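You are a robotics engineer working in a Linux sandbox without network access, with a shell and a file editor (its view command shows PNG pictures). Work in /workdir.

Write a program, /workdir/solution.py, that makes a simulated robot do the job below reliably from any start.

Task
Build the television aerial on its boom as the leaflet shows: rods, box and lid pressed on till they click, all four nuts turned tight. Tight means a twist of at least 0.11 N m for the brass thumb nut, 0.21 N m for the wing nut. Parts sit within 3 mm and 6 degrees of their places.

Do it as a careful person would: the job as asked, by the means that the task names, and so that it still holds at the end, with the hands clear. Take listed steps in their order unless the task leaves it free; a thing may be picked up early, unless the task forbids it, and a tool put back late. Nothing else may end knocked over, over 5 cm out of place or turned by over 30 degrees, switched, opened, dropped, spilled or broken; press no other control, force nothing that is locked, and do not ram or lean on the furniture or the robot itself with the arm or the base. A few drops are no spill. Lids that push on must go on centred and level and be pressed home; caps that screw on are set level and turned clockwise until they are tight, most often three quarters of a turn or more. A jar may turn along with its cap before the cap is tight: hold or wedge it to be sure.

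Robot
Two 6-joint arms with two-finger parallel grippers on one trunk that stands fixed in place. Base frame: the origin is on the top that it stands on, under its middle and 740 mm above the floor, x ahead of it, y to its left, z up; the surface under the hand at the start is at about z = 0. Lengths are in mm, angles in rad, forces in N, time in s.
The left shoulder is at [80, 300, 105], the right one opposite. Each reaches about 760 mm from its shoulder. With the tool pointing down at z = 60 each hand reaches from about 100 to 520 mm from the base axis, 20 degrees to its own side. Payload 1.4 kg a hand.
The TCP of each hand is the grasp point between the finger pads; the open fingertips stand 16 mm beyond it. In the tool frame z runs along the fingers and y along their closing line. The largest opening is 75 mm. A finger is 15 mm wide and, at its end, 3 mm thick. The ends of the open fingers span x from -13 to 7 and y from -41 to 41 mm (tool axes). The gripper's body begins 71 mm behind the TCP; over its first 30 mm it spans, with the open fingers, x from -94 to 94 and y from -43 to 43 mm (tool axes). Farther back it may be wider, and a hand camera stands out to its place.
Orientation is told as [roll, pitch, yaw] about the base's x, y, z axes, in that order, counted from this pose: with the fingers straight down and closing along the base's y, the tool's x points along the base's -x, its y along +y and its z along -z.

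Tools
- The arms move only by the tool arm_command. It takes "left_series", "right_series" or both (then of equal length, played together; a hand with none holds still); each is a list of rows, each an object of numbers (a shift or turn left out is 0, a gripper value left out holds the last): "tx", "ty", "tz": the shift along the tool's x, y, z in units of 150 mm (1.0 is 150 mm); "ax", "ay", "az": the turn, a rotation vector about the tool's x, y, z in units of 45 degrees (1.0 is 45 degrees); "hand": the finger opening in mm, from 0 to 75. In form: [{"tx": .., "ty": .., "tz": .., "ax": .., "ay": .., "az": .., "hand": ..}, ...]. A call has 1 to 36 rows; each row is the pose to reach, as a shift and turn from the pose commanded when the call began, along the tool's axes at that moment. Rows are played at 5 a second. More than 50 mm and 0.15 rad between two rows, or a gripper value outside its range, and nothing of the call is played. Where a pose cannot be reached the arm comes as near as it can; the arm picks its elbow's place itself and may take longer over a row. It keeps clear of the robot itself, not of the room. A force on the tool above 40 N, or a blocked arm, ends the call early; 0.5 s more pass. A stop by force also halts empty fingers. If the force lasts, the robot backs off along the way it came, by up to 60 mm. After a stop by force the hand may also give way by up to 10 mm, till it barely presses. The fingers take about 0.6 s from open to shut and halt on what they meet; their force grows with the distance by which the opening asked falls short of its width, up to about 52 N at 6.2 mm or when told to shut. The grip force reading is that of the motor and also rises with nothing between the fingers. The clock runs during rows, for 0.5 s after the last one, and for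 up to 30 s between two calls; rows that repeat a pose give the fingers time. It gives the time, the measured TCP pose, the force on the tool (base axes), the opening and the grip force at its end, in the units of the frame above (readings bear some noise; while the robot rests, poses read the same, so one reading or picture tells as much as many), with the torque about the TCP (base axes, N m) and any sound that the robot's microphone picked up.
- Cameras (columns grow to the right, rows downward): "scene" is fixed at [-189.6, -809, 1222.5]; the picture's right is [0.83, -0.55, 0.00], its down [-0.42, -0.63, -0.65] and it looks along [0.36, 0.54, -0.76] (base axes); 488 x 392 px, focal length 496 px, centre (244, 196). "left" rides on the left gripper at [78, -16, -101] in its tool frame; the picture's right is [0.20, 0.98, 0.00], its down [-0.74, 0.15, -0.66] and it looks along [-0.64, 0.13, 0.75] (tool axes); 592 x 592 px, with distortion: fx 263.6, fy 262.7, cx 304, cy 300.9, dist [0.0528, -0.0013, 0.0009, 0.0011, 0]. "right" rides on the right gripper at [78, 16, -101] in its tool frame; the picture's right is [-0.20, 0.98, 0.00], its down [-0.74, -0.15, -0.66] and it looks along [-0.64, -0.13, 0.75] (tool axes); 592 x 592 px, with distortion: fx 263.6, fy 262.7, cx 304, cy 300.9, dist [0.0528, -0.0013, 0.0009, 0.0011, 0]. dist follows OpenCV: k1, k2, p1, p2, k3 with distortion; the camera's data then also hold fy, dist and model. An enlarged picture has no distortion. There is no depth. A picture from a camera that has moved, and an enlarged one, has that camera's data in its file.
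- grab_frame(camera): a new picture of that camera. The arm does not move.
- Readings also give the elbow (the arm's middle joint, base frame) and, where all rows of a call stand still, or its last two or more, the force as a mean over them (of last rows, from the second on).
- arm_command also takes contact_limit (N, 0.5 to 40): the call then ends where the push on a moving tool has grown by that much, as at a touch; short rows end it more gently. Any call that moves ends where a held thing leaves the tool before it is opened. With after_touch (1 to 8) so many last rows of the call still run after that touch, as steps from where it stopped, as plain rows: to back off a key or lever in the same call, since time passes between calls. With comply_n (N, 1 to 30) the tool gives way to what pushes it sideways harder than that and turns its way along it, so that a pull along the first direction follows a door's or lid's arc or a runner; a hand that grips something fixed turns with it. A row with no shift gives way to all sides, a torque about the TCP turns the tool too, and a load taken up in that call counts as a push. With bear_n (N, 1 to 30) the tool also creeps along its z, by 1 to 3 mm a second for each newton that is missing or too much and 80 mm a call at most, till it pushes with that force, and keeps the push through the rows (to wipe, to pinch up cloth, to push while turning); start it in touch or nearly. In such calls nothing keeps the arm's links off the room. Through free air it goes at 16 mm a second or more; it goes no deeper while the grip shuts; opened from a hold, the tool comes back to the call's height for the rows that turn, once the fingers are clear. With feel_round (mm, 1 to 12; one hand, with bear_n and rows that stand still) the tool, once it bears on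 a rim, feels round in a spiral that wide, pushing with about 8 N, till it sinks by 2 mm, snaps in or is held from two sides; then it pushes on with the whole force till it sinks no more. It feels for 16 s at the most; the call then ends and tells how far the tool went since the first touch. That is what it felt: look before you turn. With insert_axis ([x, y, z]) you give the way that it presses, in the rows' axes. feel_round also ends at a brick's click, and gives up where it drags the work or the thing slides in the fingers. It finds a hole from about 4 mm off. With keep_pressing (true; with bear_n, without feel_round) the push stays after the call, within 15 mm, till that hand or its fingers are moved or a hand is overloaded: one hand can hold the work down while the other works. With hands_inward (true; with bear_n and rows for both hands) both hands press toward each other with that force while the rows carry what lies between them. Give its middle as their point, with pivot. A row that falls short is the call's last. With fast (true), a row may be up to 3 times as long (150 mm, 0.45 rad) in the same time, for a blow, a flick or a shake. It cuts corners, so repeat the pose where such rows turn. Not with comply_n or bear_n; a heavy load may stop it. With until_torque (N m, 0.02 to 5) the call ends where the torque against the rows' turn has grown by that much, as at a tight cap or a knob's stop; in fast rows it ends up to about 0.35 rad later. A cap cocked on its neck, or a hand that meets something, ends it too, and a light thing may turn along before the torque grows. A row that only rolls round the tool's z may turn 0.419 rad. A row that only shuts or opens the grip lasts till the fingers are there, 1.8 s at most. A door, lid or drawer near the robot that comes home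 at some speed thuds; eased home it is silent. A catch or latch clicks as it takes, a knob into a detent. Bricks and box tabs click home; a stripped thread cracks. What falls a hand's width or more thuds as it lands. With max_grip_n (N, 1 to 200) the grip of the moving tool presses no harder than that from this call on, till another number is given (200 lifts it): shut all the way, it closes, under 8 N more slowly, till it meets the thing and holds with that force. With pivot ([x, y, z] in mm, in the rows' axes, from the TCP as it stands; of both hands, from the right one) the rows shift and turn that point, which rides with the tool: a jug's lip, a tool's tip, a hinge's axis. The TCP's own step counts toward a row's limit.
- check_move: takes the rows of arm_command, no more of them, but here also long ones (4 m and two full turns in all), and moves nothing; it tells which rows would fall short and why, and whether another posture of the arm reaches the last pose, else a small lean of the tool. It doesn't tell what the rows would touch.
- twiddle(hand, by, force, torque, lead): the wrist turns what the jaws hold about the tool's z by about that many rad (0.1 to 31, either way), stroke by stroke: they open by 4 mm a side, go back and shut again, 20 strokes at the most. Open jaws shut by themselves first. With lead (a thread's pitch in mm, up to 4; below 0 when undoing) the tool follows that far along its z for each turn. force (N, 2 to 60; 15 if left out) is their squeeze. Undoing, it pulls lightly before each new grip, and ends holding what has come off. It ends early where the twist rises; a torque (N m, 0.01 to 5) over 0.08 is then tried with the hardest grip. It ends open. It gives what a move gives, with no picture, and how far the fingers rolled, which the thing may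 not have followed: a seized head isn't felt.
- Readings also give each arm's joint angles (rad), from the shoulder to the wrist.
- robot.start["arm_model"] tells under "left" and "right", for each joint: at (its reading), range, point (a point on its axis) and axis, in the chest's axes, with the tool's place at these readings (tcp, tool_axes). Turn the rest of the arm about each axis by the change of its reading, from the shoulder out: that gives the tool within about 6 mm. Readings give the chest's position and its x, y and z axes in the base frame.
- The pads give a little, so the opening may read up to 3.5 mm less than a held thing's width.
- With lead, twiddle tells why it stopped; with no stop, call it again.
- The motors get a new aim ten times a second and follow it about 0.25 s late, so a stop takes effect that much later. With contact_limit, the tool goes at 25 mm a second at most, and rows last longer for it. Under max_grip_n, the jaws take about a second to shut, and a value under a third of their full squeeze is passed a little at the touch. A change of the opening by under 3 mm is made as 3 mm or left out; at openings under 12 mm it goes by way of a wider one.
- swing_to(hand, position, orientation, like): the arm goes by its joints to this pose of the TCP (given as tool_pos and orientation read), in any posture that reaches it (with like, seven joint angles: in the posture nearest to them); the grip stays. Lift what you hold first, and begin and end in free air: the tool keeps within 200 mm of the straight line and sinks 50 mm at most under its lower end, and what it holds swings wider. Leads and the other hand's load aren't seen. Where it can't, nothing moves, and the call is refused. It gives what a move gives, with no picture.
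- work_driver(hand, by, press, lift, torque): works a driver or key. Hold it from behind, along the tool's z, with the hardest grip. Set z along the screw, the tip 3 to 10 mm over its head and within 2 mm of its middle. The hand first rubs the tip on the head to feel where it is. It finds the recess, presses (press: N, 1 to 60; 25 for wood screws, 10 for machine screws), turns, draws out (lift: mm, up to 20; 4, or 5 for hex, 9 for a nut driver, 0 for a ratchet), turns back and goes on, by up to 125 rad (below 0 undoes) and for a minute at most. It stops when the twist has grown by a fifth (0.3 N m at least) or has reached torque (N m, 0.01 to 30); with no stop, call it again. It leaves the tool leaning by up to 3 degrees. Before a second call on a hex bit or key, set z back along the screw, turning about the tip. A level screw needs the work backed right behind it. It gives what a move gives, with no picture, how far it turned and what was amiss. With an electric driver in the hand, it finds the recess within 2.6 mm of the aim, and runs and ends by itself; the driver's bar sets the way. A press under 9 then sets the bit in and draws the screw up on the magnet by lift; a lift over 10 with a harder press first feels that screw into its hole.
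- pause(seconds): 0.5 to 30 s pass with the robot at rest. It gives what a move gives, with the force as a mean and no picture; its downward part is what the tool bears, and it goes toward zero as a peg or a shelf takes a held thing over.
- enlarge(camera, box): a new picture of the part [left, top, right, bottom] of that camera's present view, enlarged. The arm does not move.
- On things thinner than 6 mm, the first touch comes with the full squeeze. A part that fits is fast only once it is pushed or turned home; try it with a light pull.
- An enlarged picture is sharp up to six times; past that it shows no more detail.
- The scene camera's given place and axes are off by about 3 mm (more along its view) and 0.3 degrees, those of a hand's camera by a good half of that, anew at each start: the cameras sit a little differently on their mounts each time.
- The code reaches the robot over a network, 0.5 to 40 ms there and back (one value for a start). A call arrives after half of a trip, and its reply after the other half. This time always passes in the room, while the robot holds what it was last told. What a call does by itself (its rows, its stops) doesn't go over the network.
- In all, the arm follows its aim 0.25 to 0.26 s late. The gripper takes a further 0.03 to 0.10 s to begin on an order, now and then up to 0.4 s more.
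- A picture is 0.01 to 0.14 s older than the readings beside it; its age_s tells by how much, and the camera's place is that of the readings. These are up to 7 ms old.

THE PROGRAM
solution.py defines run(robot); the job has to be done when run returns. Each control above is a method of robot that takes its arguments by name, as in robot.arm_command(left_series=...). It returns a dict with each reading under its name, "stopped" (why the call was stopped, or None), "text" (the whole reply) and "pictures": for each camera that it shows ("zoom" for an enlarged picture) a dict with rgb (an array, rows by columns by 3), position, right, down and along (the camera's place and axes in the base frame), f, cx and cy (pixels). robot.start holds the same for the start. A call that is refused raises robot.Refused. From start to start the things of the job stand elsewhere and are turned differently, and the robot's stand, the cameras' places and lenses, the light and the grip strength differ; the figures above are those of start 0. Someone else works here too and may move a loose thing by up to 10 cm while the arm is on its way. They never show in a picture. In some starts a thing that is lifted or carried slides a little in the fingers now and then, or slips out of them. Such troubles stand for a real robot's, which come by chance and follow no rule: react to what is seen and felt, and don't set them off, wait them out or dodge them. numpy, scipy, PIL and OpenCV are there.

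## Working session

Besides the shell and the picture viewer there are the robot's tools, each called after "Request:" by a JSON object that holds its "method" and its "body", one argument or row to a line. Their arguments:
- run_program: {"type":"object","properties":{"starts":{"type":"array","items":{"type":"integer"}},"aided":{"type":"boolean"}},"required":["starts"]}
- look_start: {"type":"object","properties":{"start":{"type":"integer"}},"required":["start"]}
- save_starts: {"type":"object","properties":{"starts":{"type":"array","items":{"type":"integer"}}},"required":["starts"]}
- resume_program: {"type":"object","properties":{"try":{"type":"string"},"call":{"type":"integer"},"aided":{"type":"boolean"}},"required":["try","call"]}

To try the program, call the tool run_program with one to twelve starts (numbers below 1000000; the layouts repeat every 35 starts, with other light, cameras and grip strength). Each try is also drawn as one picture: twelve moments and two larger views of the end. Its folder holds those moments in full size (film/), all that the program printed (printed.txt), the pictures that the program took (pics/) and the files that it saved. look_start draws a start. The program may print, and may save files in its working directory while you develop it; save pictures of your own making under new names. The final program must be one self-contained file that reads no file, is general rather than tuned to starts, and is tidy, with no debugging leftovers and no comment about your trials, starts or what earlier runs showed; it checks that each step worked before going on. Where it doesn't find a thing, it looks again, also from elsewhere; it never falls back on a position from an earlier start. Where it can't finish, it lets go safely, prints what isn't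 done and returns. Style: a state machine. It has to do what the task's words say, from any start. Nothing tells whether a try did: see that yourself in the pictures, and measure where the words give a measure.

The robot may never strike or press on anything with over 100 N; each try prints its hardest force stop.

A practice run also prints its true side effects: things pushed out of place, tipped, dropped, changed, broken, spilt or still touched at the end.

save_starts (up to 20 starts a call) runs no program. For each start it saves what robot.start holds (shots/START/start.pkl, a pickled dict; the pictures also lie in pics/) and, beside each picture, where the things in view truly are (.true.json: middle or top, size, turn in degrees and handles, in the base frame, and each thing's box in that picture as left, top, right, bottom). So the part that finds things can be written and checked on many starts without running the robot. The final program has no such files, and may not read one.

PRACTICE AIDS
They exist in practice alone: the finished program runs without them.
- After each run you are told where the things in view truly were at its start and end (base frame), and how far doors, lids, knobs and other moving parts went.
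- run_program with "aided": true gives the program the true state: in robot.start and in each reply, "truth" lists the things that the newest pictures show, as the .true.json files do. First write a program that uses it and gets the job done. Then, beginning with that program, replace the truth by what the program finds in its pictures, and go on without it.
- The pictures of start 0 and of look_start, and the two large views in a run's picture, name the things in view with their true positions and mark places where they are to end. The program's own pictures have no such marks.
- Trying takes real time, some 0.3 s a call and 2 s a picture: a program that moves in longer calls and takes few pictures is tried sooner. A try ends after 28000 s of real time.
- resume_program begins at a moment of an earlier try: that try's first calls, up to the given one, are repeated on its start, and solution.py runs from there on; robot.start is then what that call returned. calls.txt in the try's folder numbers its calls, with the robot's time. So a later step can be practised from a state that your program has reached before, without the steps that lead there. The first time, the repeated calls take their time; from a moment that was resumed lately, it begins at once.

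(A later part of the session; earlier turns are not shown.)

```bash
cd /workdir && cat src/c_vision.py src/e_room.py
```

```text
# ---------------------------------------------------------------------------
# Pictures, and fitting a shape's edges to them
# ---------------------------------------------------------------------------

class View:
    """One picture, with its lens and the pose of its camera in the base frame."""

    def __init__(self, picture):
        self.rgb = np.asarray(picture["rgb"], np.uint8)
        self.size = np.array(self.rgb.shape[1::-1])
        self.f = np.array([picture["f"], picture.get("fy", picture["f"])])
        self.centre = np.array([picture["cx"], picture["cy"]]) - 0.5
        self.dist = np.array(picture.get("dist", np.zeros(5)), float)
        axes = np.array([picture["right"], picture["down"], picture["along"]]).T
        self.pose = pose(picture["position"], Rotation.from_matrix(axes).as_matrix())
        smooth = np.log(cv2.GaussianBlur(self.rgb.astype(np.float32), (0, 0), 0.9) + 14)
        self.colour = cv2.transform(smooth, np.float32([[.3, .5, .2], [1, -1, 0], [.5, .5, -1]]))

    def pixels(self, C):
        """Pixels of points given in the camera's frame."""
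        k1, k2, p1, p2, _ = self.dist
        depth = np.maximum(C[..., 2], 1.0)
        x, y = C[..., 0] / depth, C[..., 1] / depth
        r2 = np.minimum(x * x + y * y, 6.0)
        k = 1 + r2 * (k1 + k2 * r2)
        return np.stack([x * k + 2 * p1 * x * y + p2 * (r2 + 2 * x * x),
                         y * k + 2 * p2 * x * y + p1 * (r2 + 2 * y * y)], -1) * self.f + self.centre

    def project(self, P):
        return self.pixels(carry(inv(self.pose), P))

    def rays(self, uv):
        """Directions in the base frame of the given pixels."""
        uv = np.asarray(uv, float)
        C = np.concatenate([(uv - self.centre) / self.f, np.ones(uv.shape[:-1] + (1,))], -1)
        for _ in range(8):
            C[..., :2] += 0.85 * (uv - self.pixels(C)) / self.f
        return C @ self.pose[:3, :3].T

    def inside(self, uv, border=0):
        return np.all((uv >= border) & (uv <= self.size - 1 - border), axis=-1)

    @functools.lru_cache(8)
    def padded_field(self, shrink):
        return np.pad(self.edge_field(shrink), ((32, 33), (32, 33), (0, 0)))

    @functools.lru_cache(2)
    def edge_field(self, shrink):
        """Cosine and sine of twice the gradient's angle, faded out where there is no clear edge."""
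        small = cv2.resize(self.colour, None, fx=shrink, fy=shrink, interpolation=cv2.INTER_AREA)
        gx, gy = cv2.Sobel(small, cv2.CV_32F, 1, 0) / 8, cv2.Sobel(small, cv2.CV_32F, 0, 1) / 8
        xx, xy, yy = (gx * gx).sum(2), (gx * gy).sum(2), (gy * gy).sum(2)
        return cv2.GaussianBlur(np.dstack([xx - yy, 2 * xy]) / (xx + yy + 0.03 ** 2)[..., None], (0, 0), 0.8)

    def sharpness(self):
        return np.linalg.norm(np.hypot(cv2.Sobel(self.colour, -1, 1, 0), cv2.Sobel(self.colour, -1, 0, 1)), axis=2) / 8

    def ground(self, uv, z):
        """Where the lines of sight of these pixels come down to a height."""
        rays = self.rays(uv)
        return self.pose[:3, 3] + rays * ((z - self.pose[2, 3]) / np.minimum(rays[..., 2:], -0.05))

    def cover(self, solids):
        """Which pixels show any of these convex solids."""
        mask = np.zeros(self.size[::-1], np.uint8)
        for points in solids:
            C = carry(inv(self.pose), points)
            if len(C) <= 8:
                C = np.linspace(C[:, None], C[None], 12).reshape(-1, 3)
            C = C[C[:, 2] > np.maximum(0.4 * np.hypot(C[:, 0], C[:, 1]), 15)]
            if len(C):
                cv2.fillConvexPoly(mask, cv2.convexHull(np.rint(self.pixels(C) * 4).astype(np.int32)), 1, shift=2)
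        return mask

    def read(self, uv, image=None):
        uv = np.ascontiguousarray(uv, np.float32)
        flat = cv2.remap(self.colour if image is None else image, uv.reshape(len(uv), -1, 2), None,
                         cv2.INTER_LINEAR, borderMode=cv2.BORDER_REPLICATE)
        return flat.reshape(uv.shape[:-1] + (-1,))


@dataclass
class Outline:
    """Points on the visible edges of a shape, with their directions, in the shape's frame."""
    points: np.ndarray
    ways: np.ndarray
    tones: np.ndarray
    inward: np.ndarray


def outline(shape, T, view, blockers=(), count=300):
    """Sample the edges that the view shows of the shape at pose T, save those behind blockers."""
    eye = carry(inv(T), view.pose[:3, 3])
    a, b, n1, n2 = (shape.edges[:, i:i + 3] for i in (0, 3, 6, 9))
    front1, front2 = (np.einsum("ij,ij->i", n, eye - a) / np.linalg.norm(eye - a, axis=1) for n in (n1, n2))
    rim = (front1 > 0) != (front2 > 0)
    shown = np.flatnonzero(rim | ((np.minimum(front1, front2) > 0.05) & (shape.edges[:, 12] > 0)))
    to_camera = inv(view.pose) @ T
    a, b = a[shown], b[shown]
    span = np.linalg.norm(np.cross(b - a, (a + b) / 2 - eye), axis=1) / np.linalg.norm((a + b) / 2 - eye, axis=1)
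    span *= shape.edges[shown, 13]
    ends = np.cumsum(span + 1e-9)
    at = (np.arange(8 * count) + 0.5) * ends[-1] / (8 * count)
    k = np.searchsorted(ends, at)
    P = b[k] + (a[k] - b[k]) * ((ends[k] - at) / (span[k] + 1e-9))[:, None]
    C = carry(to_camera, P)
    keep = np.flatnonzero((C[:, 2] > 25) & view.inside(view.pixels(C), 5))
    if len(keep):
        weight = np.cumsum(1 / C[keep, 2])
        keep = keep[np.unique(np.searchsorted(weight, (np.arange(count) + 0.5) * weight[-1] / count))]
        keep = keep[~shape.hides(P[keep], eye)]
    for other, place in blockers:
        M = inv(place) @ T
        keep = keep[~other.hides(carry(M, P[keep]), carry(M, eye), 0.5)]
    k = k[keep]
    ways = (b - a)[k] / np.linalg.norm((b - a)[k], axis=1, keepdims=True)
    return Outline(P[keep], ways, shape.tones[shown[k]], -(n1 + n2)[shown[k]] * rim[shown[k], None])


def trace(line, T, view):
    """Pixels and unit normals of an outline at pose T, and the pixels to a millimetre."""
    M = inv(view.pose) @ T
    C = carry(M, line.points)
    uv = view.pixels(C)
    way = view.pixels(C + 0.2 * line.ways @ M[:3, :3].T) - uv
    way /= np.linalg.norm(way, axis=1, keepdims=True) + 1e-12
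    return uv, np.c_[-way[:, 1], way[:, 0]], view.f[0] / C[:, 2]


def contrast(view, uv, normal, reach):
    """Offsets along each normal, and the strength of the edge at each of them."""
    offsets = np.arange(-reach - 1, reach + 2.0)
    spots = uv[:, None] + offsets[None, :, None] * normal[:, None]
    side = 1.5 * np.c_[normal[:, 1], -normal[:, 0]][:, None]
    profile = (view.read(spots - side) + view.read(spots) + view.read(spots + side)) / 3
    return offsets[1:-1], np.linalg.norm(profile[:, 2:] - profile[:, :-2], axis=2) / 2


def edge_offsets(view, uv, normal, spread):
    """Offset (px) of the likeliest edge near each point, and how clear that edge is (0 to 1)."""
    offsets, strength = contrast(view, uv, normal, int(min(3 * spread.max() + 2, 60)))
    mid = strength[:, 1:-1]
    clear = mid ** 2 / (mid ** 2 + 0.03 ** 2) * ((mid >= strength[:, :-2]) & (mid > strength[:, 2:]))
    best = np.argmax(clear * mid ** 0.4 * np.exp(-0.5 * (offsets[1:-1] / spread[:, None]) ** 2), axis=1)
    i = np.arange(len(uv))
    low, top, high = strength[i, best], strength[i, best + 1], strength[i, best + 2]
    fine = np.clip(0.5 * (high - low) / np.maximum(2 * top - low - high, 1e-6), -0.5, 0.5)
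    return offsets[best + 1] + fine, clear[i, best]


def slopes(line, T, view, normal):
    """How far each outline point moves along its normal (px) for a nudge of the pose."""
    arm = line.points @ T[:3, :3].T
    C = carry(inv(view.pose), arm + T[:3, 3])
    uv = view.pixels(C)
    g = np.stack([np.einsum("ij,ij->i", view.pixels(C + 0.1 * e) - uv, normal) for e in view.pose[:3, :3]], 1) / 0.1
    return np.c_[g, np.cross(arm, g)]


@dataclass
class Fit:
    pose: np.ndarray
    score: float            # share of the outline that lies on clear edges
    seen: int               # number of outline points
    info: np.ndarray        # information matrix of a nudge, from the pictures alone


def trust(shift_mm, turn_deg, axes=np.eye(3)):
    """Information matrix of a nudge with these standard deviations along the given axes."""
    sigma = np.r_[np.broadcast_to(shift_mm, 3), np.broadcast_to(turn_deg, 3) * DEG]
    both = np.kron(np.eye(2), axes)
    return both @ np.diag(sigma ** -2.0) @ both.T


def fit(shape, start, views, prior, blockers=(), spreads=(1.5, 1.0, 0.6, 0.35, 0.2, 0.2), expected=None, count=300):
    """Move the shape from its start pose until its edges lie on those of the views.

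    The spreads (mm) tell how far an edge is sought in each round; the prior ties the result to the
    expected pose."""
    T, expected = start, start if expected is None else expected
    result = Fit(T, 0.0, 0, np.zeros((6, 6)))
    for i, spread in enumerate(spreads):
        if i % 2 == 0:
            lines = [(view, outline(shape, T, view, blockers, count)) for view in views]
        rows = []
        for view, line in lines:
            if len(line.points) > 3:
                uv, normal, scale = trace(line, T, view)
                width = np.hypot(spread * scale, 0.7)
                offset, clear = edge_offsets(view, uv, normal, width)
                sigma = np.hypot(0.06 * scale, 0.25) * math.sqrt(count / 25)
                rows.append(np.c_[slopes(line, T, view, normal), offset, clear, width, sigma])
        if not rows:
            break
        rows = np.vstack(rows)
        J, (offset, clear, width, sigma) = rows[:, :6], rows[:, 6:].T
        d = np.zeros(6)
        for tight in (2.0, 1.3, 1.0, 0.8):
            good = clear / (1 + ((offset - J @ d) / (tight * width)) ** 2) ** 2
            info = (J.T * (good / sigma ** 2)) @ J
            d = np.linalg.solve(info + prior, J.T @ (good * offset / sigma ** 2) + prior @ gap(T, expected))
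        T = nudge(T, d)
        result = Fit(T, float(np.mean(clear * (np.abs(offset - J @ d) < 1.2 * width))), len(rows), info)
    return result


def match(line, poses, view, spread):
    """For each pose, the share of the outline that lies on edges, give or take spread (mm)."""
    M = inv(view.pose) @ np.array(poses)
    C = np.einsum("kij,nj->kni", M[:, :3, :3], line.points) + M[:, None, :3, 3]
    uv = view.pixels(C)
    way = view.pixels(C + 0.2 * np.einsum("kij,nj->kni", M[:, :3, :3], line.ways)) - uv
    way /= np.linalg.norm(way, axis=2, keepdims=True) + 1e-12
    shrink = min(1.0, 1.5 * np.median(C[..., 2]) / (spread * view.f[0]))
    across = view.read((uv + 0.5) * shrink - 0.5, view.edge_field(shrink))
    return np.mean((way[..., 1] ** 2 - way[..., 0] ** 2) * across[..., 0] - 2 * way[..., 0] * way[..., 1] * across[..., 1], 1)


def sweep(line, T, view, reach, grain):
    """Shift an outline across the view, by up to reach mm in steps of about grain mm, to where it matches best.

    Returns the score, and the pose with its pixel before and after the shift."""
    uv, normal, scales = trace(line, T, view)
    scale, inside = np.median(scales), view.inside(uv)
    shrink = min(1.0, 1.25 ** -round(math.log(grain * scale, 1.25)))
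    n = min(int(reach * scale * shrink) + 1, 30)
    windows = np.lib.stride_tricks.sliding_window_view(view.padded_field(shrink), (2 * n + 1, 2 * n + 1), (0, 1))
    u, v = np.rint((uv[inside] + 0.5) * shrink - 0.5).astype(int).T + 32 - n
    turns = np.c_[normal[:, 0] ** 2 - normal[:, 1] ** 2, 2 * normal[:, 0] * normal[:, 1]][inside].astype(np.float32)
    dy, dx = np.mgrid[-n:n + 1, -n:n + 1]
    score = np.tensordot(turns, windows[v, u], 2) / len(uv) * (1 - 0.1 * (dx ** 2 + dy ** 2) / n ** 2)
    best, middle = np.argmax(score), uv.mean(0)
    return score.flat[best], (T, middle, middle + np.array([dx.flat[best], dy.flat[best]]) / shrink)


def swung(view, T, was, now):
    """The pose, swung about the camera so that what showed at one pixel shows at another."""
    eye, (was, now) = view.pose[:3, 3], view.rays([was, now])
    return pose(eye, rot(cross(unit(was), unit(now)))) @ pose(-eye) @ T


def slide(shape, starts, view, reach, blockers=(), count=160, keep=3):
    """The poses at which the shape matches best, when shifted across the view by up to reach mm from each start."""
    lines = [(outline(shape, T, view, blockers, count), T) for T in starts]
    found = [sweep(line, T, view, reach, reach / 24) for line, T in lines if len(line.points) >= 10]
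    return [swung(view, *shifted) for _, shifted in sorted(found, key=lambda item: -item[0])[:keep]]


def seek(shape, expected, view, covariance, blockers=(), count=400):
    """Fit a shape whose pose is known within this covariance, from the likeliest of many starts."""
    line = outline(shape, expected, view, blockers, 200)
    if len(line.points) < 10:
        return Fit(expected, 0.0, 0, np.zeros((6, 6)))
    middle = carry(expected, line.points.mean(0))
    to_middle, ray = lever(middle - expected[:3, 3]), unit(middle - view.pose[:3, 3])
    there = to_middle @ covariance @ to_middle.T
    across = np.eye(3) - np.outer(ray, ray)
    reach = 1.7 * math.sqrt(np.linalg.eigvalsh(across @ there[:3, :3] @ across)[-1])
    spin, step = 1.5 * math.sqrt(ray @ there[3:, 3:] @ ray), 1.5 / line.points.std(0).max()
    turned = [pose(middle) @ turn(ray, k * step) @ pose(-middle) @ expected
              for k in range(-int(spin / step), int(spin / step) + 1)]
    starts = [expected] + slide(shape, turned, view, max(reach, 1.5), blockers)
    first = min(max(reach / 3, 1.0), 4.0)
    fits = [fit(shape, T, [view], np.linalg.inv(covariance), blockers, np.geomspace(first, 0.25, 8), expected, count)
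            for T in starts]
    return max(fits, key=lambda found: found.score)


# ---------------------------------------------------------------------------
# Obstacles, as maps of heights, and ways between them
# ---------------------------------------------------------------------------

WORK_AREA = ((-265, 435), (-505, 600))       # the table's free part, in the boom's frame
PARKED = np.array([-1.55, -0.1, 1.35, 1.2, math.pi / 2, 0.0])


class Heights:
    """The height of the obstacles over each square millimetre, with each widened by a margin."""
    CORNER, SIZE = np.array([-300, -1200]), (1300, 2400)

    def __init__(self, solids, margin):
        self.cells = np.zeros(self.SIZE, np.int16)
        for points in sorted(solids, key=lambda p: p[:, 2].max()):
            rim = cv2.convexHull(np.rint((points[:, :2] - self.CORNER)[:, ::-1] * 8).astype(np.int32))
            top = math.ceil(points[:, 2].max() - 0.3)
            cv2.fillConvexPoly(self.cells, rim, top, shift=3)
            cv2.polylines(self.cells, [rim], True, top, round(2 * margin), shift=3)

    def above(self, P):
        """How far each point lies above the obstacles."""
        i, j = np.moveaxis(np.clip(np.rint(P[..., :2] - self.CORNER), 0, np.subtract(self.SIZE, 1)).astype(int), -1, 0)
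        return P[..., 2] - self.cells[i, j]

    def clearance(self, points, poses):
        """The least height of the points above the obstacles, at each of the poses."""
        return self.above(carry_all(poses, points)).min(-1)


def solids_of(shape, T):
    return [carry(T, piece.points) for piece in shape.pieces]


def slab(xs, ys, top):
    return np.array([(x, y, top) for x in xs for y in ys], float)


def furniture(boom, leaflet):
    """What stands round the work: the cradle, the leaflet, the wall, and other people's kits."""
    (_, back), (right, left) = WORK_AREA
    room = [slab((back + 25, 700), (-1500, 1500), 900),
            slab((-130, back), (right - 30, -1500), 70), slab((230, back), (right - 200, -1500), 300),
            slab((-300, back), (left + 130, 1500), 170), slab((230, back), (left + 130, 1500), 300)]
    stand = [slab((x, 190), (-217, 217), (x + 14) * 265 / 142) for x in range(-4, 140, 10)]
    return ([carry(boom, points) for points in room] + [carry(leaflet, points) for points in stand]
            + solids_of(BOOM, boom) + solids_of(STEP, boom))


class Obstacles:
    """What one arm has to keep clear of while the other is parked."""

    def __init__(self, arm, solids):
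        self.arm = arm
        x, y, _ = arm.base
        solids = solids + [circle((x, y, 150), Z, 48), circle((x, -y, 450), Z, 70),
                           slab((x - 70, x + 80), (-y, -y * 2.5), 550), slab((-200, 55), (-90, 90), 500),
                           slab((x - 40, x + 40), (y - 102, y + 102), 8), slab((x - 40, x + 40), (-y - 102, -y + 102), 8)]
        self.tight, self.loose = Heights(solids, 1.5), Heights(solids, 9)

    def room(self, P):
        """How far the points lie above the obstacles, at the least; 0 if one of them is close beside an obstacle."""
        return np.minimum(self.tight.above(P).min(-1), np.maximum(self.loose.above(P).min(-1), 0))

    def bulk_clearance(self, q, T, opening):
        """Of the hand's body, the wrist and the forearm."""
        places = self.arm.chain(q)[1]
        round_it = np.array([(0, 0, -40), (35, 0, -20), (-35, 0, -20), (0, 40, -20), (0, -40, -20)])
        links = [places[..., 3:4, :] * (1 - t) + places[..., 2:3, :] * t + round_it for t in (0, 0.3, 0.6)]
        return self.room(np.concatenate(links + [carry_all(T, hand_points(round(opening))[1])], -2))

    def far_clearance(self, q, T, opening, load=None):
        """Of the whole hand, and of the points that it carries."""
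        points = hand_points(round(opening))[0][::3]
        points = points if load is None else np.r_[points, load]
        return np.minimum(self.room(carry_all(T, points)), self.bulk_clearance(q, T, opening))

    def routes(self, start, goal):
        """Corner postures of the ways to try: leaning the arm back more and more, then by a detour."""
        def raised(q, lean):
            return np.r_[q[0], max(q[1] - lean, min(q[1], -0.45)), q[2:]]

        leans = sorted(itertools.product((0, 0.12, 0.3, 0.55), repeat=2), key=sum)
        for a, b in leans:
            yield [start, raised(start, a), raised(goal, b), goal]
        dice = np.random.default_rng(0)
        for k in range(150):
            a, b = leans[k % len(leans)]
            first, last = raised(start, a), raised(goal, b)
            middle = np.r_[0.0, PARKED[1:]] if k % 3 else (first + last) / 2
            vias = [np.where(dice.random(6) < 0.5, q, middle + dice.normal(0, 0.002 * k, 6)) for q in (first, last)]
            yield [start, first, *np.clip(vias, self.arm.limits[0] + 0.05, self.arm.limits[1] - 0.05), last, goal]

    def way_to(self, goal, opening, load=None):
        """Postures that lead to the goal, clear of everything."""
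        arm, best = self.arm, (math.inf, None)
        ends = np.array([arm.q, goal])
        needed = np.clip(self.far_clearance(ends, arm.pose_at(ends), opening, load) - 2, 0, 15)
        for corners in self.routes(*ends):
            path = joint_path(arm, corners, 10)
            gone = 10.0 * np.arange(len(path))
            wanted = np.minimum(np.minimum(needed[0] + 0.2 * gone, needed[1] + 0.2 * gone[::-1]), 15)
            clear = self.far_clearance(path, arm.pose_at(path), opening, load)
            short = (wanted - clear + 20 * (clear < 0))[1:].max(initial=0)
            best = min(best, (short, corners), key=lambda item: item[0])
            if short <= 0:
                break
        if best[0] > 10:
            raise Trouble("there is no clear way")
        return joint_path(arm, best[1], 36)


def joint_path(kinematics, corners, step_mm):
    """Postures between the corners, so close that no point of the hand moves much more than a step."""
    path = []
    for a, b in zip(corners, corners[1:]):
        T = kinematics.chain(np.linspace(a, b, 5))[0]
        moves = np.array([apart(A, B) for A, B in zip(T, T[1:])]).max(0) * 4
        path += list(np.linspace(a, b, 1 + math.ceil(max(moves[0], 330 * moves[1]) / step_mm))[1:])
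    return np.array(path or [corners[-1]])


def tool_axes(heading, lean=0.0, roll=0.0, side_lean=0.0):
    """The tool pointing down, rolled about itself, then leaned outward along the heading."""
    return rot(Z * heading) @ rot(-Y * lean) @ rot(X * side_lean) @ rot(Z * roll) @ DOWN
```

```bash
cd /workdir && cat src/g_parts.py src/h_cell.py
```

```text
# ---------------------------------------------------------------------------
# The kinds of parts, and telling them in a picture
# ---------------------------------------------------------------------------

DENSITY = {"metal": 2.7, "steel": 7.8, "brass": 8.5}
HALF_TURN = turn(Z, math.pi)


class Kind:
    """core: height of the middle of its bulk; spread: how far from there it is still thick;
    spins: in how many equal steps it can be turned about its z and be the same;
    rock: from how great a tilt it falls back to standing upright, with room to spare."""

    def __init__(self, name, shape, count, colour, core, spread, spins=2, rock=7):
        self.name, self.shape, self.count, self.colour, self.rock = name, shape, count, colour, rock * DEG
        self.core, self.spread = core * Z, spread
        self.twins = [turn(Z, 2 * math.pi * k / spins) for k in range(spins)]
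        self.skin, self.fine_skin = shape.skin(4), shape.skin(1.5)
        masses = [piece.volume * DENSITY.get(piece.tone, 1.2) for piece in shape.pieces]
        self.balance = np.average([piece.points.mean(0) for piece in shape.pieces], 0, masses)
        self.rests = self.find_rests()

    def find_rests(self):
        """The poses in which the part stays lying on a table, with its core over the origin."""
        points, rests, downs = self.shape.points, [], []
        planes = np.unique(ConvexHull(points).equations.round(3), axis=0)
        for *down, offset in planes[np.argsort(planes[:, 2])]:
            down = unit(down)
            T = pose(R=rot(X * math.pi if down[2] > 0.9999 else unit(cross(down, -Z)) * angle_between(down, -Z)))
            P, balance = carry(T, points), carry(T, self.balance)
            foot = P[P[:, 2] < P[:, 2].min() + 0.15, :2] - balance[:2]
            steady = cv2.pointPolygonTest(cv2.convexHull(foot.astype(np.float32)), (0, 0), True)
            if steady > 0.1 * (balance[2] - P[:, 2].min()) and all(angle_between(down, d) > 0.2 for d in downs):
                downs += [twin[:3, :3] @ down for twin in self.twins]
                rests.append(shift(*-carry(T, self.core)[:2], -P[:, 2].min()) @ T)
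        return rests

    def dropped(self, T, view, floor):
        """The pose of rest on the floor that looks most like T in the view."""
        rest = self.settled(T, floor)
        core = carry(rest, self.core)
        return pose(view.ground(view.project(carry(T, self.core)), core[2]) - core) @ rest

    def settled(self, T, floor=0.0):
        """The pose of rest on the floor that is nearest to T."""
        twin, rest = max(itertools.product(self.twins, self.rests), key=lambda pair: (T @ pair[0])[2, :3] @ pair[1][2, :3])
        M = (T @ twin)[:3, :3] @ rest[:3, :3].T
        yaw = math.atan2(M[1, 0] - M[0, 1], M[0, 0] + M[1, 1])
        return shift(*carry(T, self.core)[:2], floor) @ turn(Z, yaw) @ rest @ inv(twin)


ROD = Kind("rod", rod_shape(64, "black"), 8, "grey", 5, 14)
REFLECTOR = Kind("reflector", rod_shape(115, "red"), 1, "red", 5, 14)
BLOCK = Kind("clamp block", block_shape(), 1, "grey", 11, 30)
STRAP = Kind("strap", strap_shape(), 1, "grey", 6, 32)
WING_NUT = Kind("wing nut", wing_nut_shape(), 2, "grey", 9, 15, rock=22)
THUMB_NUT = Kind("thumb nut", thumb_nut_shape(), 2, "yellow", 8.5, 9, spins=20)
BASE = Kind("box base", base_shape(), 1, "yellow", 4, 25)
DIPOLE = Kind("dipole", dipole_shape(), 1, "grey", 14, 14, spins=1)
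DIPOLE.rests.append(np.eye(4))               # level, on its wooden step
BOARD = Kind("board", board_shape(), 1, "green", 3, 22)
LID = Kind("lid", lid_shape(), 1, "yellow", 17.5, 25)
UNKNOWN = Kind("unknown thing", Shape(tube((0, 0, 0), (0, 0, 30), 15, "black")), 0, "any", 8, 0, spins=20)
KINDS = (BLOCK, STRAP, WING_NUT, BASE, DIPOLE, BOARD, THUMB_NUT, LID, REFLECTOR, ROD)


@dataclass(eq=False)
class Part:
    kind: Kind
    pose: np.ndarray
    score: float = 0.0
    detail: float = 0.0     # pixels to a millimetre, when it was last seen
    held: bool = False
    mounted: bool = False

    @property
    def core(self):
        return carry(self.pose, self.kind.core)


@dataclass
class Spot:
    """A patch of a picture that is not bare table, round its thickest point."""
    middle: np.ndarray
    pixels: np.ndarray
    thickness: float        # mm
    colour: str
    place: np.ndarray


def disc(radius):
    return cv2.getStructuringElement(cv2.MORPH_ELLIPSE, (2 * max(1, round(radius)) + 1,) * 2)


def find_spots(view, ignored, wooden):
    """The patches that differ from the table and are thicker than a rod's tube, the thickest first.

    Where the wooden step shows, only a patch's colour counts."""
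    samples = view.colour[::8, ::8][ignored[::8, ::8] == 0]
    if len(samples) < 100:
        return []
    off = view.colour - np.median(samples, axis=0)
    grid = (np.stack(np.meshgrid(np.arange(16), np.arange(16)), -1) + 0.5) * view.size / 16
    depths = carry(inv(view.pose), view.ground(grid, 9))[..., 2].astype(np.float32)
    pixel = cv2.resize(depths, view.size.tolist()) / view.f[0]
    odd = (view.sharpness > 0.04) | (np.abs(off[..., 2]) > 0.14) | (np.abs(off[..., 1]) > 0.16)
    odd &= (wooden == 0) | (np.abs(off[..., 1] - 0.1) > 0.17) | (off[..., 2] > 0.2)
    odd = cv2.morphologyEx(odd.astype(np.uint8), cv2.MORPH_CLOSE, disc(2))
    gaps = cv2.connectedComponents(1 - odd, connectivity=4)[1]
    odd = (odd | (np.bincount(gaps.ravel(), pixel.ravel() ** 2) < 200)[gaps]) & (ignored == 0)
    thickness = 2 * (cv2.distanceTransform(odd, cv2.DIST_L2, 5) - 2) * pixel
    labels, spots = cv2.connectedComponents(odd)[1], []
    while thickness.max() > 8:
        row, column = np.unravel_index(np.argmax(thickness), thickness.shape)
        v, u = np.nonzero(labels == labels[row, column])
        away, thick = np.hypot(u - column, v - row) * pixel[row, column], thickness[row, column]
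        _, red, yellow = off[v, u][away < thick / 2 + 6].T
        shares = {"red": 2 * np.mean(red > 0.4), "green": np.mean(red < -0.35), "yellow": np.mean(yellow > 0.2), "grey": 0.15}
        spots.append(Spot(np.array([column, row]), np.c_[u, v][away < 26], thick, max(shares, key=shares.get),
                          view.ground((column, row), 9)))
        thickness[v[away < 14 + thick / 2], u[away < 14 + thick / 2]] = 0
    return spots


def fit_lying(kind, T, view, blockers, floor, reach=2.5, count=150):
    """Fit a part that lies about as T tells; if that fails, let it lean on a blocker that it touches."""
    rest, spreads = kind.settled(T, floor), np.geomspace(reach, 0.3, 6)
    flat = fit(kind.shape, rest, [view], trust((8, 8, 1.2), (0.7, 0.7, 10)), blockers, spreads, count=count)
    if flat.score > 0.75 or all(shape.distance(carry(inv(place) @ T, kind.skin)).min() > 4 for shape, place in blockers):
        return flat
    leaning = fit(kind.shape, T, [view], trust((8, 8, 4), 10), blockers, np.geomspace(1.5 * reach, 0.3, 10), rest, count)
    sunk = carry(leaning.pose, kind.shape.points)[:, 2].min() < -4
    return flat if sunk or leaning.score < flat.score + 0.1 else leaning


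def explains(kind, found, view, spot):
    """How well a fitted part accounts for a spot: by its own edges, by covering the spot, and by the spot's edges."""
    u, v = spot.pixels.T
    shown = cv2.dilate(view.cover(solids_of(kind.shape, found.pose)), disc(4))
    drawn = np.zeros(view.size[::-1], np.uint8)
    uv = np.rint(view.project(carry(found.pose, outline(kind.shape, found.pose, view, count=500).points))).astype(int)
    drawn[uv[:, 1], uv[:, 0]] = 1
    edges = np.average(cv2.dilate(drawn, disc(3))[v, u], weights=(view.sharpness[v, u] > 0.045) + 1e-6)
    return found.score * (0.4 + 0.4 * shown[v, u].mean() + 0.2 * edges) * min(1.0, found.seen / 60) * shown[tuple(spot.middle[::-1])]


def recognise(view, spot, kinds, blockers, floor):
    """The parts that may be what shows at a spot, the likeliest first."""
    guesses = []
    for kind in kinds:
        for number, rest in enumerate(kind.rests):
            at = shift(*view.ground(spot.middle, floor + carry(rest, kind.core)[2])[:2], floor)
            fine = np.linspace(-15, 15, 3 + int(kind.shape.radius / 7))[:-1] * DEG
            for yaw in np.arange(0, 360 / (min(len(kind.twins), 12) if rest[2, 2] ** 2 > 0.99 else 1), 30) * DEG:
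                line = outline(kind.shape, at @ turn(Z, yaw) @ rest, view, count=70)
                if len(line.points) > 20:
                    swept = [sweep(line, at @ turn(Z, yaw + a) @ rest, view, kind.spread, 1.2) for a in fine]
                    guesses.append((*max(swept, key=lambda item: item[0]), kind, number))
    parts, tried = [], []
    for _, shifted, kind, number in sorted(guesses, key=lambda guess: -guess[0]):
        if tried.count((kind, number)) < 2 and sum(k is kind for k, _ in tried) < 3:
            tried.append((kind, number))
            found = fit_lying(kind, kind.dropped(swung(view, *shifted), view, floor), view, blockers, floor)
            likely = 0.9 if found.pose[2, 2] < -0.5 else 1.0
            parts.append(Part(kind, found.pose, likely * explains(kind, found, view, spot)))
    return sorted(parts, key=lambda part: -part.score)


@dataclass(eq=False)
class Seat:
    """Where a part belongs, and how it is fixed there: "rests", "clicks" or "screws"."""
    kind: Kind
    place: tuple            # from the middle of the boom's top
    entry: float            # how far above its seat the part first meets what guides it
    fixing: str
    part: Part = None

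    def pose(self, boom):
        return boom @ shift(0, 0, BOOM_TOP) @ shift(*self.place)


def seats():
    """In the order of the leaflet."""
    clamp = np.mean(STUDS)
    return [Seat(BLOCK, (0, clamp, 0), 44, "rests"), Seat(STRAP, (0, clamp, 22), 22, "rests"),
            *[Seat(WING_NUT, (0, y, 26), 18, "screws") for y in STUDS],
            Seat(BASE, (0, BOX_HOLE, 0), 12, "clicks"), Seat(DIPOLE, (0, BOX_HOLE + 35.4, 0), 17.4, "rests"),
            Seat(BOARD, (0, BOX_HOLE, 13.1), 12.9, "rests"),
            *[Seat(THUMB_NUT, (x, BOX_HOLE, 14.7), 11.3, "screws") for x in TERMINALS],
            Seat(LID, (0, BOX_HOLE, 2), 12, "clicks"), Seat(REFLECTOR, (0, REFLECTOR_HOLE, 0), 11, "clicks"),
            *[Seat(ROD, (0, y, 0), 11, "clicks") for y in ROD_HOLES]]


# ---------------------------------------------------------------------------
# The work place: both arms, what is known of the room, and where to look from
# ---------------------------------------------------------------------------

SIGHT_LINE = unit([-0.2, 0.0, 1.0])          # tool axes: the middle of what the hand leaves free of its picture


class Cell:
    """One arm works at a time, while the other is parked."""

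    def __init__(self, robot):
        self.robot = robot
        self.arms = [Arm(robot, "left"), Arm(robot, "right")]
        self.boom = self.leaflet = self.active = None
        self.parts, self.surveyed = [], False
        self._maps = {}

    def loose(self):
        return [part for part in self.parts if not part.held and not part.mounted]

    def obstacles(self, arm, without=None):
        things = [(part.kind.shape, part.pose) for part in self.parts if part is not without and not part.held]
        key = (arm.side, self.surveyed, self.boom.tobytes(), b"".join(T.tobytes() for _, T in things))
        if key not in self._maps:
            if len(self._maps) > 5:
                del self._maps[next(iter(self._maps))]
            solids = [points for shape, T in things for points in solids_of(shape, T)]
            if not self.surveyed:
                solids += [carry(self.boom, slab(*WORK_AREA, 42)), carry(self.boom, slab((-30, 30), (170, 300), 88))]
            self._maps[key] = Obstacles(arm, solids + furniture(self.boom, self.leaflet))
        return self._maps[key]

    def park_both(self):
        """From the start, before anything is known: up first, then out to the side."""
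        for arm in self.arms:
            arm.anchor()
            arm.follow(joint_path(arm, [arm.q, np.r_[arm.q[0], PARKED[1:]], PARKED], 36), free=True)

    def park(self):
        if self.active:
            self.travel(self.active, PARKED)
            self.active = None

    def travel(self, arm, goal, load=None, hand=None):
        """Take an arm through free air to a posture, with the points that it carries or with a new opening."""
        if self.active is not arm:
            self.park()
            self.active = arm
        if not arm.aim_known:
            arm.anchor()
        for _ in range(3):
            stopped = arm.follow(self.obstacles(arm).way_to(goal, max(arm.opening, hand or 0), load), free=True, hand=hand)
            if stopped:
                raise Trouble(f"the {arm.side} arm was stopped on its way: {stopped}")
            if arm.aim_known:
                return
            arm.anchor()

    def viewpoints(self, arm, target, distance, rolls=(-1.6, -0.8, 0, 0.8, 1.6), leans=np.arange(-0.4, 1.0, 0.13),
                   side_leans=(-0.6, -0.3, 0, 0.3, 0.6)):
        """Postures from which the camera sees the target, each with the slant of its line of sight."""
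        heading = math.atan2(*(target - arm.base)[1::-1])
        R = np.array([tool_axes(heading, *angles) for angles in itertools.product(leans, rolls, side_leans)])
        rays = R @ SIGHT_LINE
        T = np.tile(np.eye(4), (len(R), 1, 1))
        T[:, :3, :3], T[:, :3, 3] = R, target - distance * rays - R @ arm.mount[:3, 3]
        q, margin = arm.solve(T)
        q, T, rays = q[margin > 0.05], T[margin > 0.05], rays[margin > 0.05]
        around = self.obstacles(arm)
        open_line = around.tight.above(target - np.arange(90, distance, 15)[:, None, None] * rays).min(0) > 0
        good = open_line & (around.far_clearance(q, T, 75) > 20)
        return q[good], np.arccos(-rays[good, 2])

    def face(self, target, distances, arms=None, unlike=()):
        """Bring a camera to look at the target, from another side than the given camera places."""
        best = None
        for arm, distance in itertools.product(arms or self.arms, distances):
            q, slant = self.viewpoints(arm, target, distance)
            if len(q):
                cost = slant + 0.08 * np.abs(q - arm.q).sum(1) + 0.15 * (arm is not self.active) + distance / 500
                rays = arm.pose_at(q)[:, :3, :3] @ SIGHT_LINE
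                for place in unlike:
                    cost += np.maximum(0, 0.6 - np.linalg.norm(rays - unit(target - place), axis=1)) * 3
                if best is None or cost.min() < best[0]:
                    best = cost.min(), arm, q[np.argmin(cost)]
        if best is None:
            raise Trouble("no camera can be brought to look there")
        self.travel(*best[1:], hand=75)
        return best[1]

    def calibrate(self):
        """Look at the boom from postures that differ as much as they can, until the errors are known."""
        calibration = Calibration(self.arms, self.boom)
        for y in (240, -240, 160):
            arm = self.face(carry(self.boom, (0, y, 25)), (320, 370))
            if calibration.slide_along(arm, arm.look()):
                break
        for arm in self.arms:
            choices = np.vstack([self.viewpoints(arm, carry(self.boom, (0, y, 25)), distance, (-1.7, -0.8, 0, 0.8, 1.7),
                                                 np.arange(-0.3, 0.7, 0.15), (-0.4, 0, 0.4))[0]
                                 for y in (-230, -80, 80, 230) for distance in (215, 260)])
            choices = choices[np.linspace(0, len(choices) - 1, 150).astype(int)]
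            found, mounted = 0, False
            for _ in range(20):
                gains = []
                for q in choices:
                    A, noise = calibration.slopes(arm, q)
                    seen = np.linalg.inv(trust(0.3, (0.05, 0.4, 0.05)))
                    gains.append(np.linalg.slogdet(np.eye(6) + A @ calibration.covariance @ A.T @ np.linalg.inv(noise + seen))[1])
                goal, choices = choices[np.argmax(gains)], np.delete(choices, np.argmax(gains), 0)
                try:
                    self.travel(arm, goal)
                except Trouble:
                    continue
                mounted = mounted or mount_camera(arm)
                found += calibration.sight(arm, arm.look())
                self.boom = calibration.boom
                if found >= 8:
                    break
            else:
                raise Trouble(f"the {arm.side} camera does not find the boom")
        return calibration

    def tiles(self):
        """Middles of the squares in which the table is searched."""
        (near, far), (right, left) = WORK_AREA
        tiles = []
        for k, y in enumerate(np.linspace(left - 100, right + 100, 6)):
            for x in np.linspace(near + 110, far - 110, 4)[::(-1) ** k]:
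                middle = carry(self.boom, (x, y, 0))
                behind, beside, _ = carry(inv(self.leaflet), middle)
                if behind < 0 or abs(beside) > 160:
                    tiles.append(middle)
        return tiles

    def survey(self, places):
        for middle in places:
            try:
                arm = self.face(middle, (300, 360, 430))
            except Trouble:
                continue
            self.notice(arm, arm.look(middle + slab((-125, 125), (-135, 135), 0), 1.0))
        self.surveyed = True

    def blockers(self, arm, without=None):
        """What may hide a thing from this arm's camera."""
        things = [(part.kind.shape, part.pose) for part in self.parts if part is not without and part.kind is not UNKNOWN
                  and (part.held or part.mounted)]
        return [(gripper(round(arm.opening)), arm.pose), (BOOM, self.boom), (STEP, self.boom)] + things

    def hidden_pixels(self, arm, view):
        """The pixels that show the robot or the leaflet."""
        lumps = [np.r_[circle((0, 0, 0), Z, 52), circle((-20, 0, 110), Z, 52)],
                 np.r_[circle((-20, 0, 110), Z, 35), circle((-150, 0, 400), Z, 45)]]
        for each in self.arms:
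            x, y, _ = each.base
            places = np.r_[[each.base], each.chain(each.q)[1][1:4]]
            lumps += [slab((x - 42, x + 42), (y - 105, y + 105), 3)]
            lumps += [np.vstack([circle(a + (b - a) * t, axis, 48, 8) for axis in (X, Y, Z)])
                      for a, b in zip(places, places[1:]) for t in np.linspace(0, 1, 7)]
        lumps = [points for points in lumps if carry(inv(view.pose), points)[:, 2].min() > 20]
        lumps += solids_of(gripper(round(arm.opening)), arm.pose)
        lumps += solids_of(LEAFLET, self.leaflet) + [carry(self.leaflet, slab((0, 190), (-215, 215), 0))]
        return cv2.dilate(view.cover(lumps), disc(view.f[0] / 55))

    def floor(self, place):
        """The height of what a part lies on at this place: the table or the dipole's step."""
        return 6.0 if STEP.distance(carry(inv(self.boom), [(*place[:2], 3)]))[0] < 2 else 0.0

    def notice(self, arm, view, without=None):
        """Bring what is known of the loose parts up to date with a view."""
        hidden = self.hidden_pixels(arm, view)
        room = cv2.distanceTransform(np.pad(1 - hidden, 1), cv2.DIST_L2, 3)[1:-1, 1:-1]
        blockers = self.blockers(arm)

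        def detail_at(point, clear_mm):
            C = carry(inv(view.pose), point)
            u, v = np.clip(np.rint(view.pixels(C)), 0, view.size - 1).astype(int)
            detail = view.f[0] / max(C[2], 1)
            return detail if C[2] > 40 and detail > 0.85 and room[v, u] > clear_mm * detail else 0.0

        for part in [part for part in self.loose() if part is not without]:
            detail = detail_at(part.core, 14)
            if detail and part.kind is UNKNOWN:
                self.parts.remove(part)
            elif detail > 0.5 * part.detail:
                found = fit_lying(part.kind, part.pose, view, blockers, self.floor(part.core), 3.5)
                if found.score < 0.55 and found.seen > 50 or part.score < 0.6 and detail > part.detail:
                    self.parts.remove(part)
                elif found.seen > 50 and detail > 0.8 * part.detail:
                    part.pose, part.detail = found.pose, detail
        fixed = solids_of(BOOM, self.boom) + [s for p in self.parts if p.held or p.mounted for s in solids_of(p.kind.shape, p.pose)]
        (near, far), (right, left) = WORK_AREA
        fixed, wooden = (cv2.dilate(view.cover(solids), disc(view.f[0] / 100)) for solids in (fixed, solids_of(STEP, self.boom)))
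        for spot in find_spots(view, hidden | fixed, wooden):
            x, y, _ = carry(inv(self.boom), spot.place)
            known = view.cover([s for part in self.parts for s in solids_of(part.kind.shape, part.pose)])
            detail = detail_at(spot.place, 12)
            if (not detail or not (near - 40 < x < far - 20 and right < y < left) or spot.thickness > 70
                    or cv2.dilate(known, disc(4 * detail))[spot.middle[1], spot.middle[0]]):
                continue
            kinds = [kind for kind in KINDS if kind.colour == spot.colour]
            best = (recognise(view, spot, kinds, blockers, self.floor(spot.place)) or [Part(UNKNOWN, np.eye(4))])[0]
            if best.score > 0.5:
                self.admit(best, detail)
            elif not self.floor(spot.place) and spot.thickness > 11:
                self.admit(Part(UNKNOWN, shift(*spot.place[:2], 0)), detail)

    def admit(self, part, detail):
        """Add a part that has been found, in place of older entries that cannot be true as well."""
        part.detail = detail
        if part.kind is not UNKNOWN:
            for other in self.loose():
                if part.kind.shape.distance(carry(inv(part.pose), other.core)[None])[0] < 5:
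                    self.parts.remove(other)
        self.parts.append(part)
```

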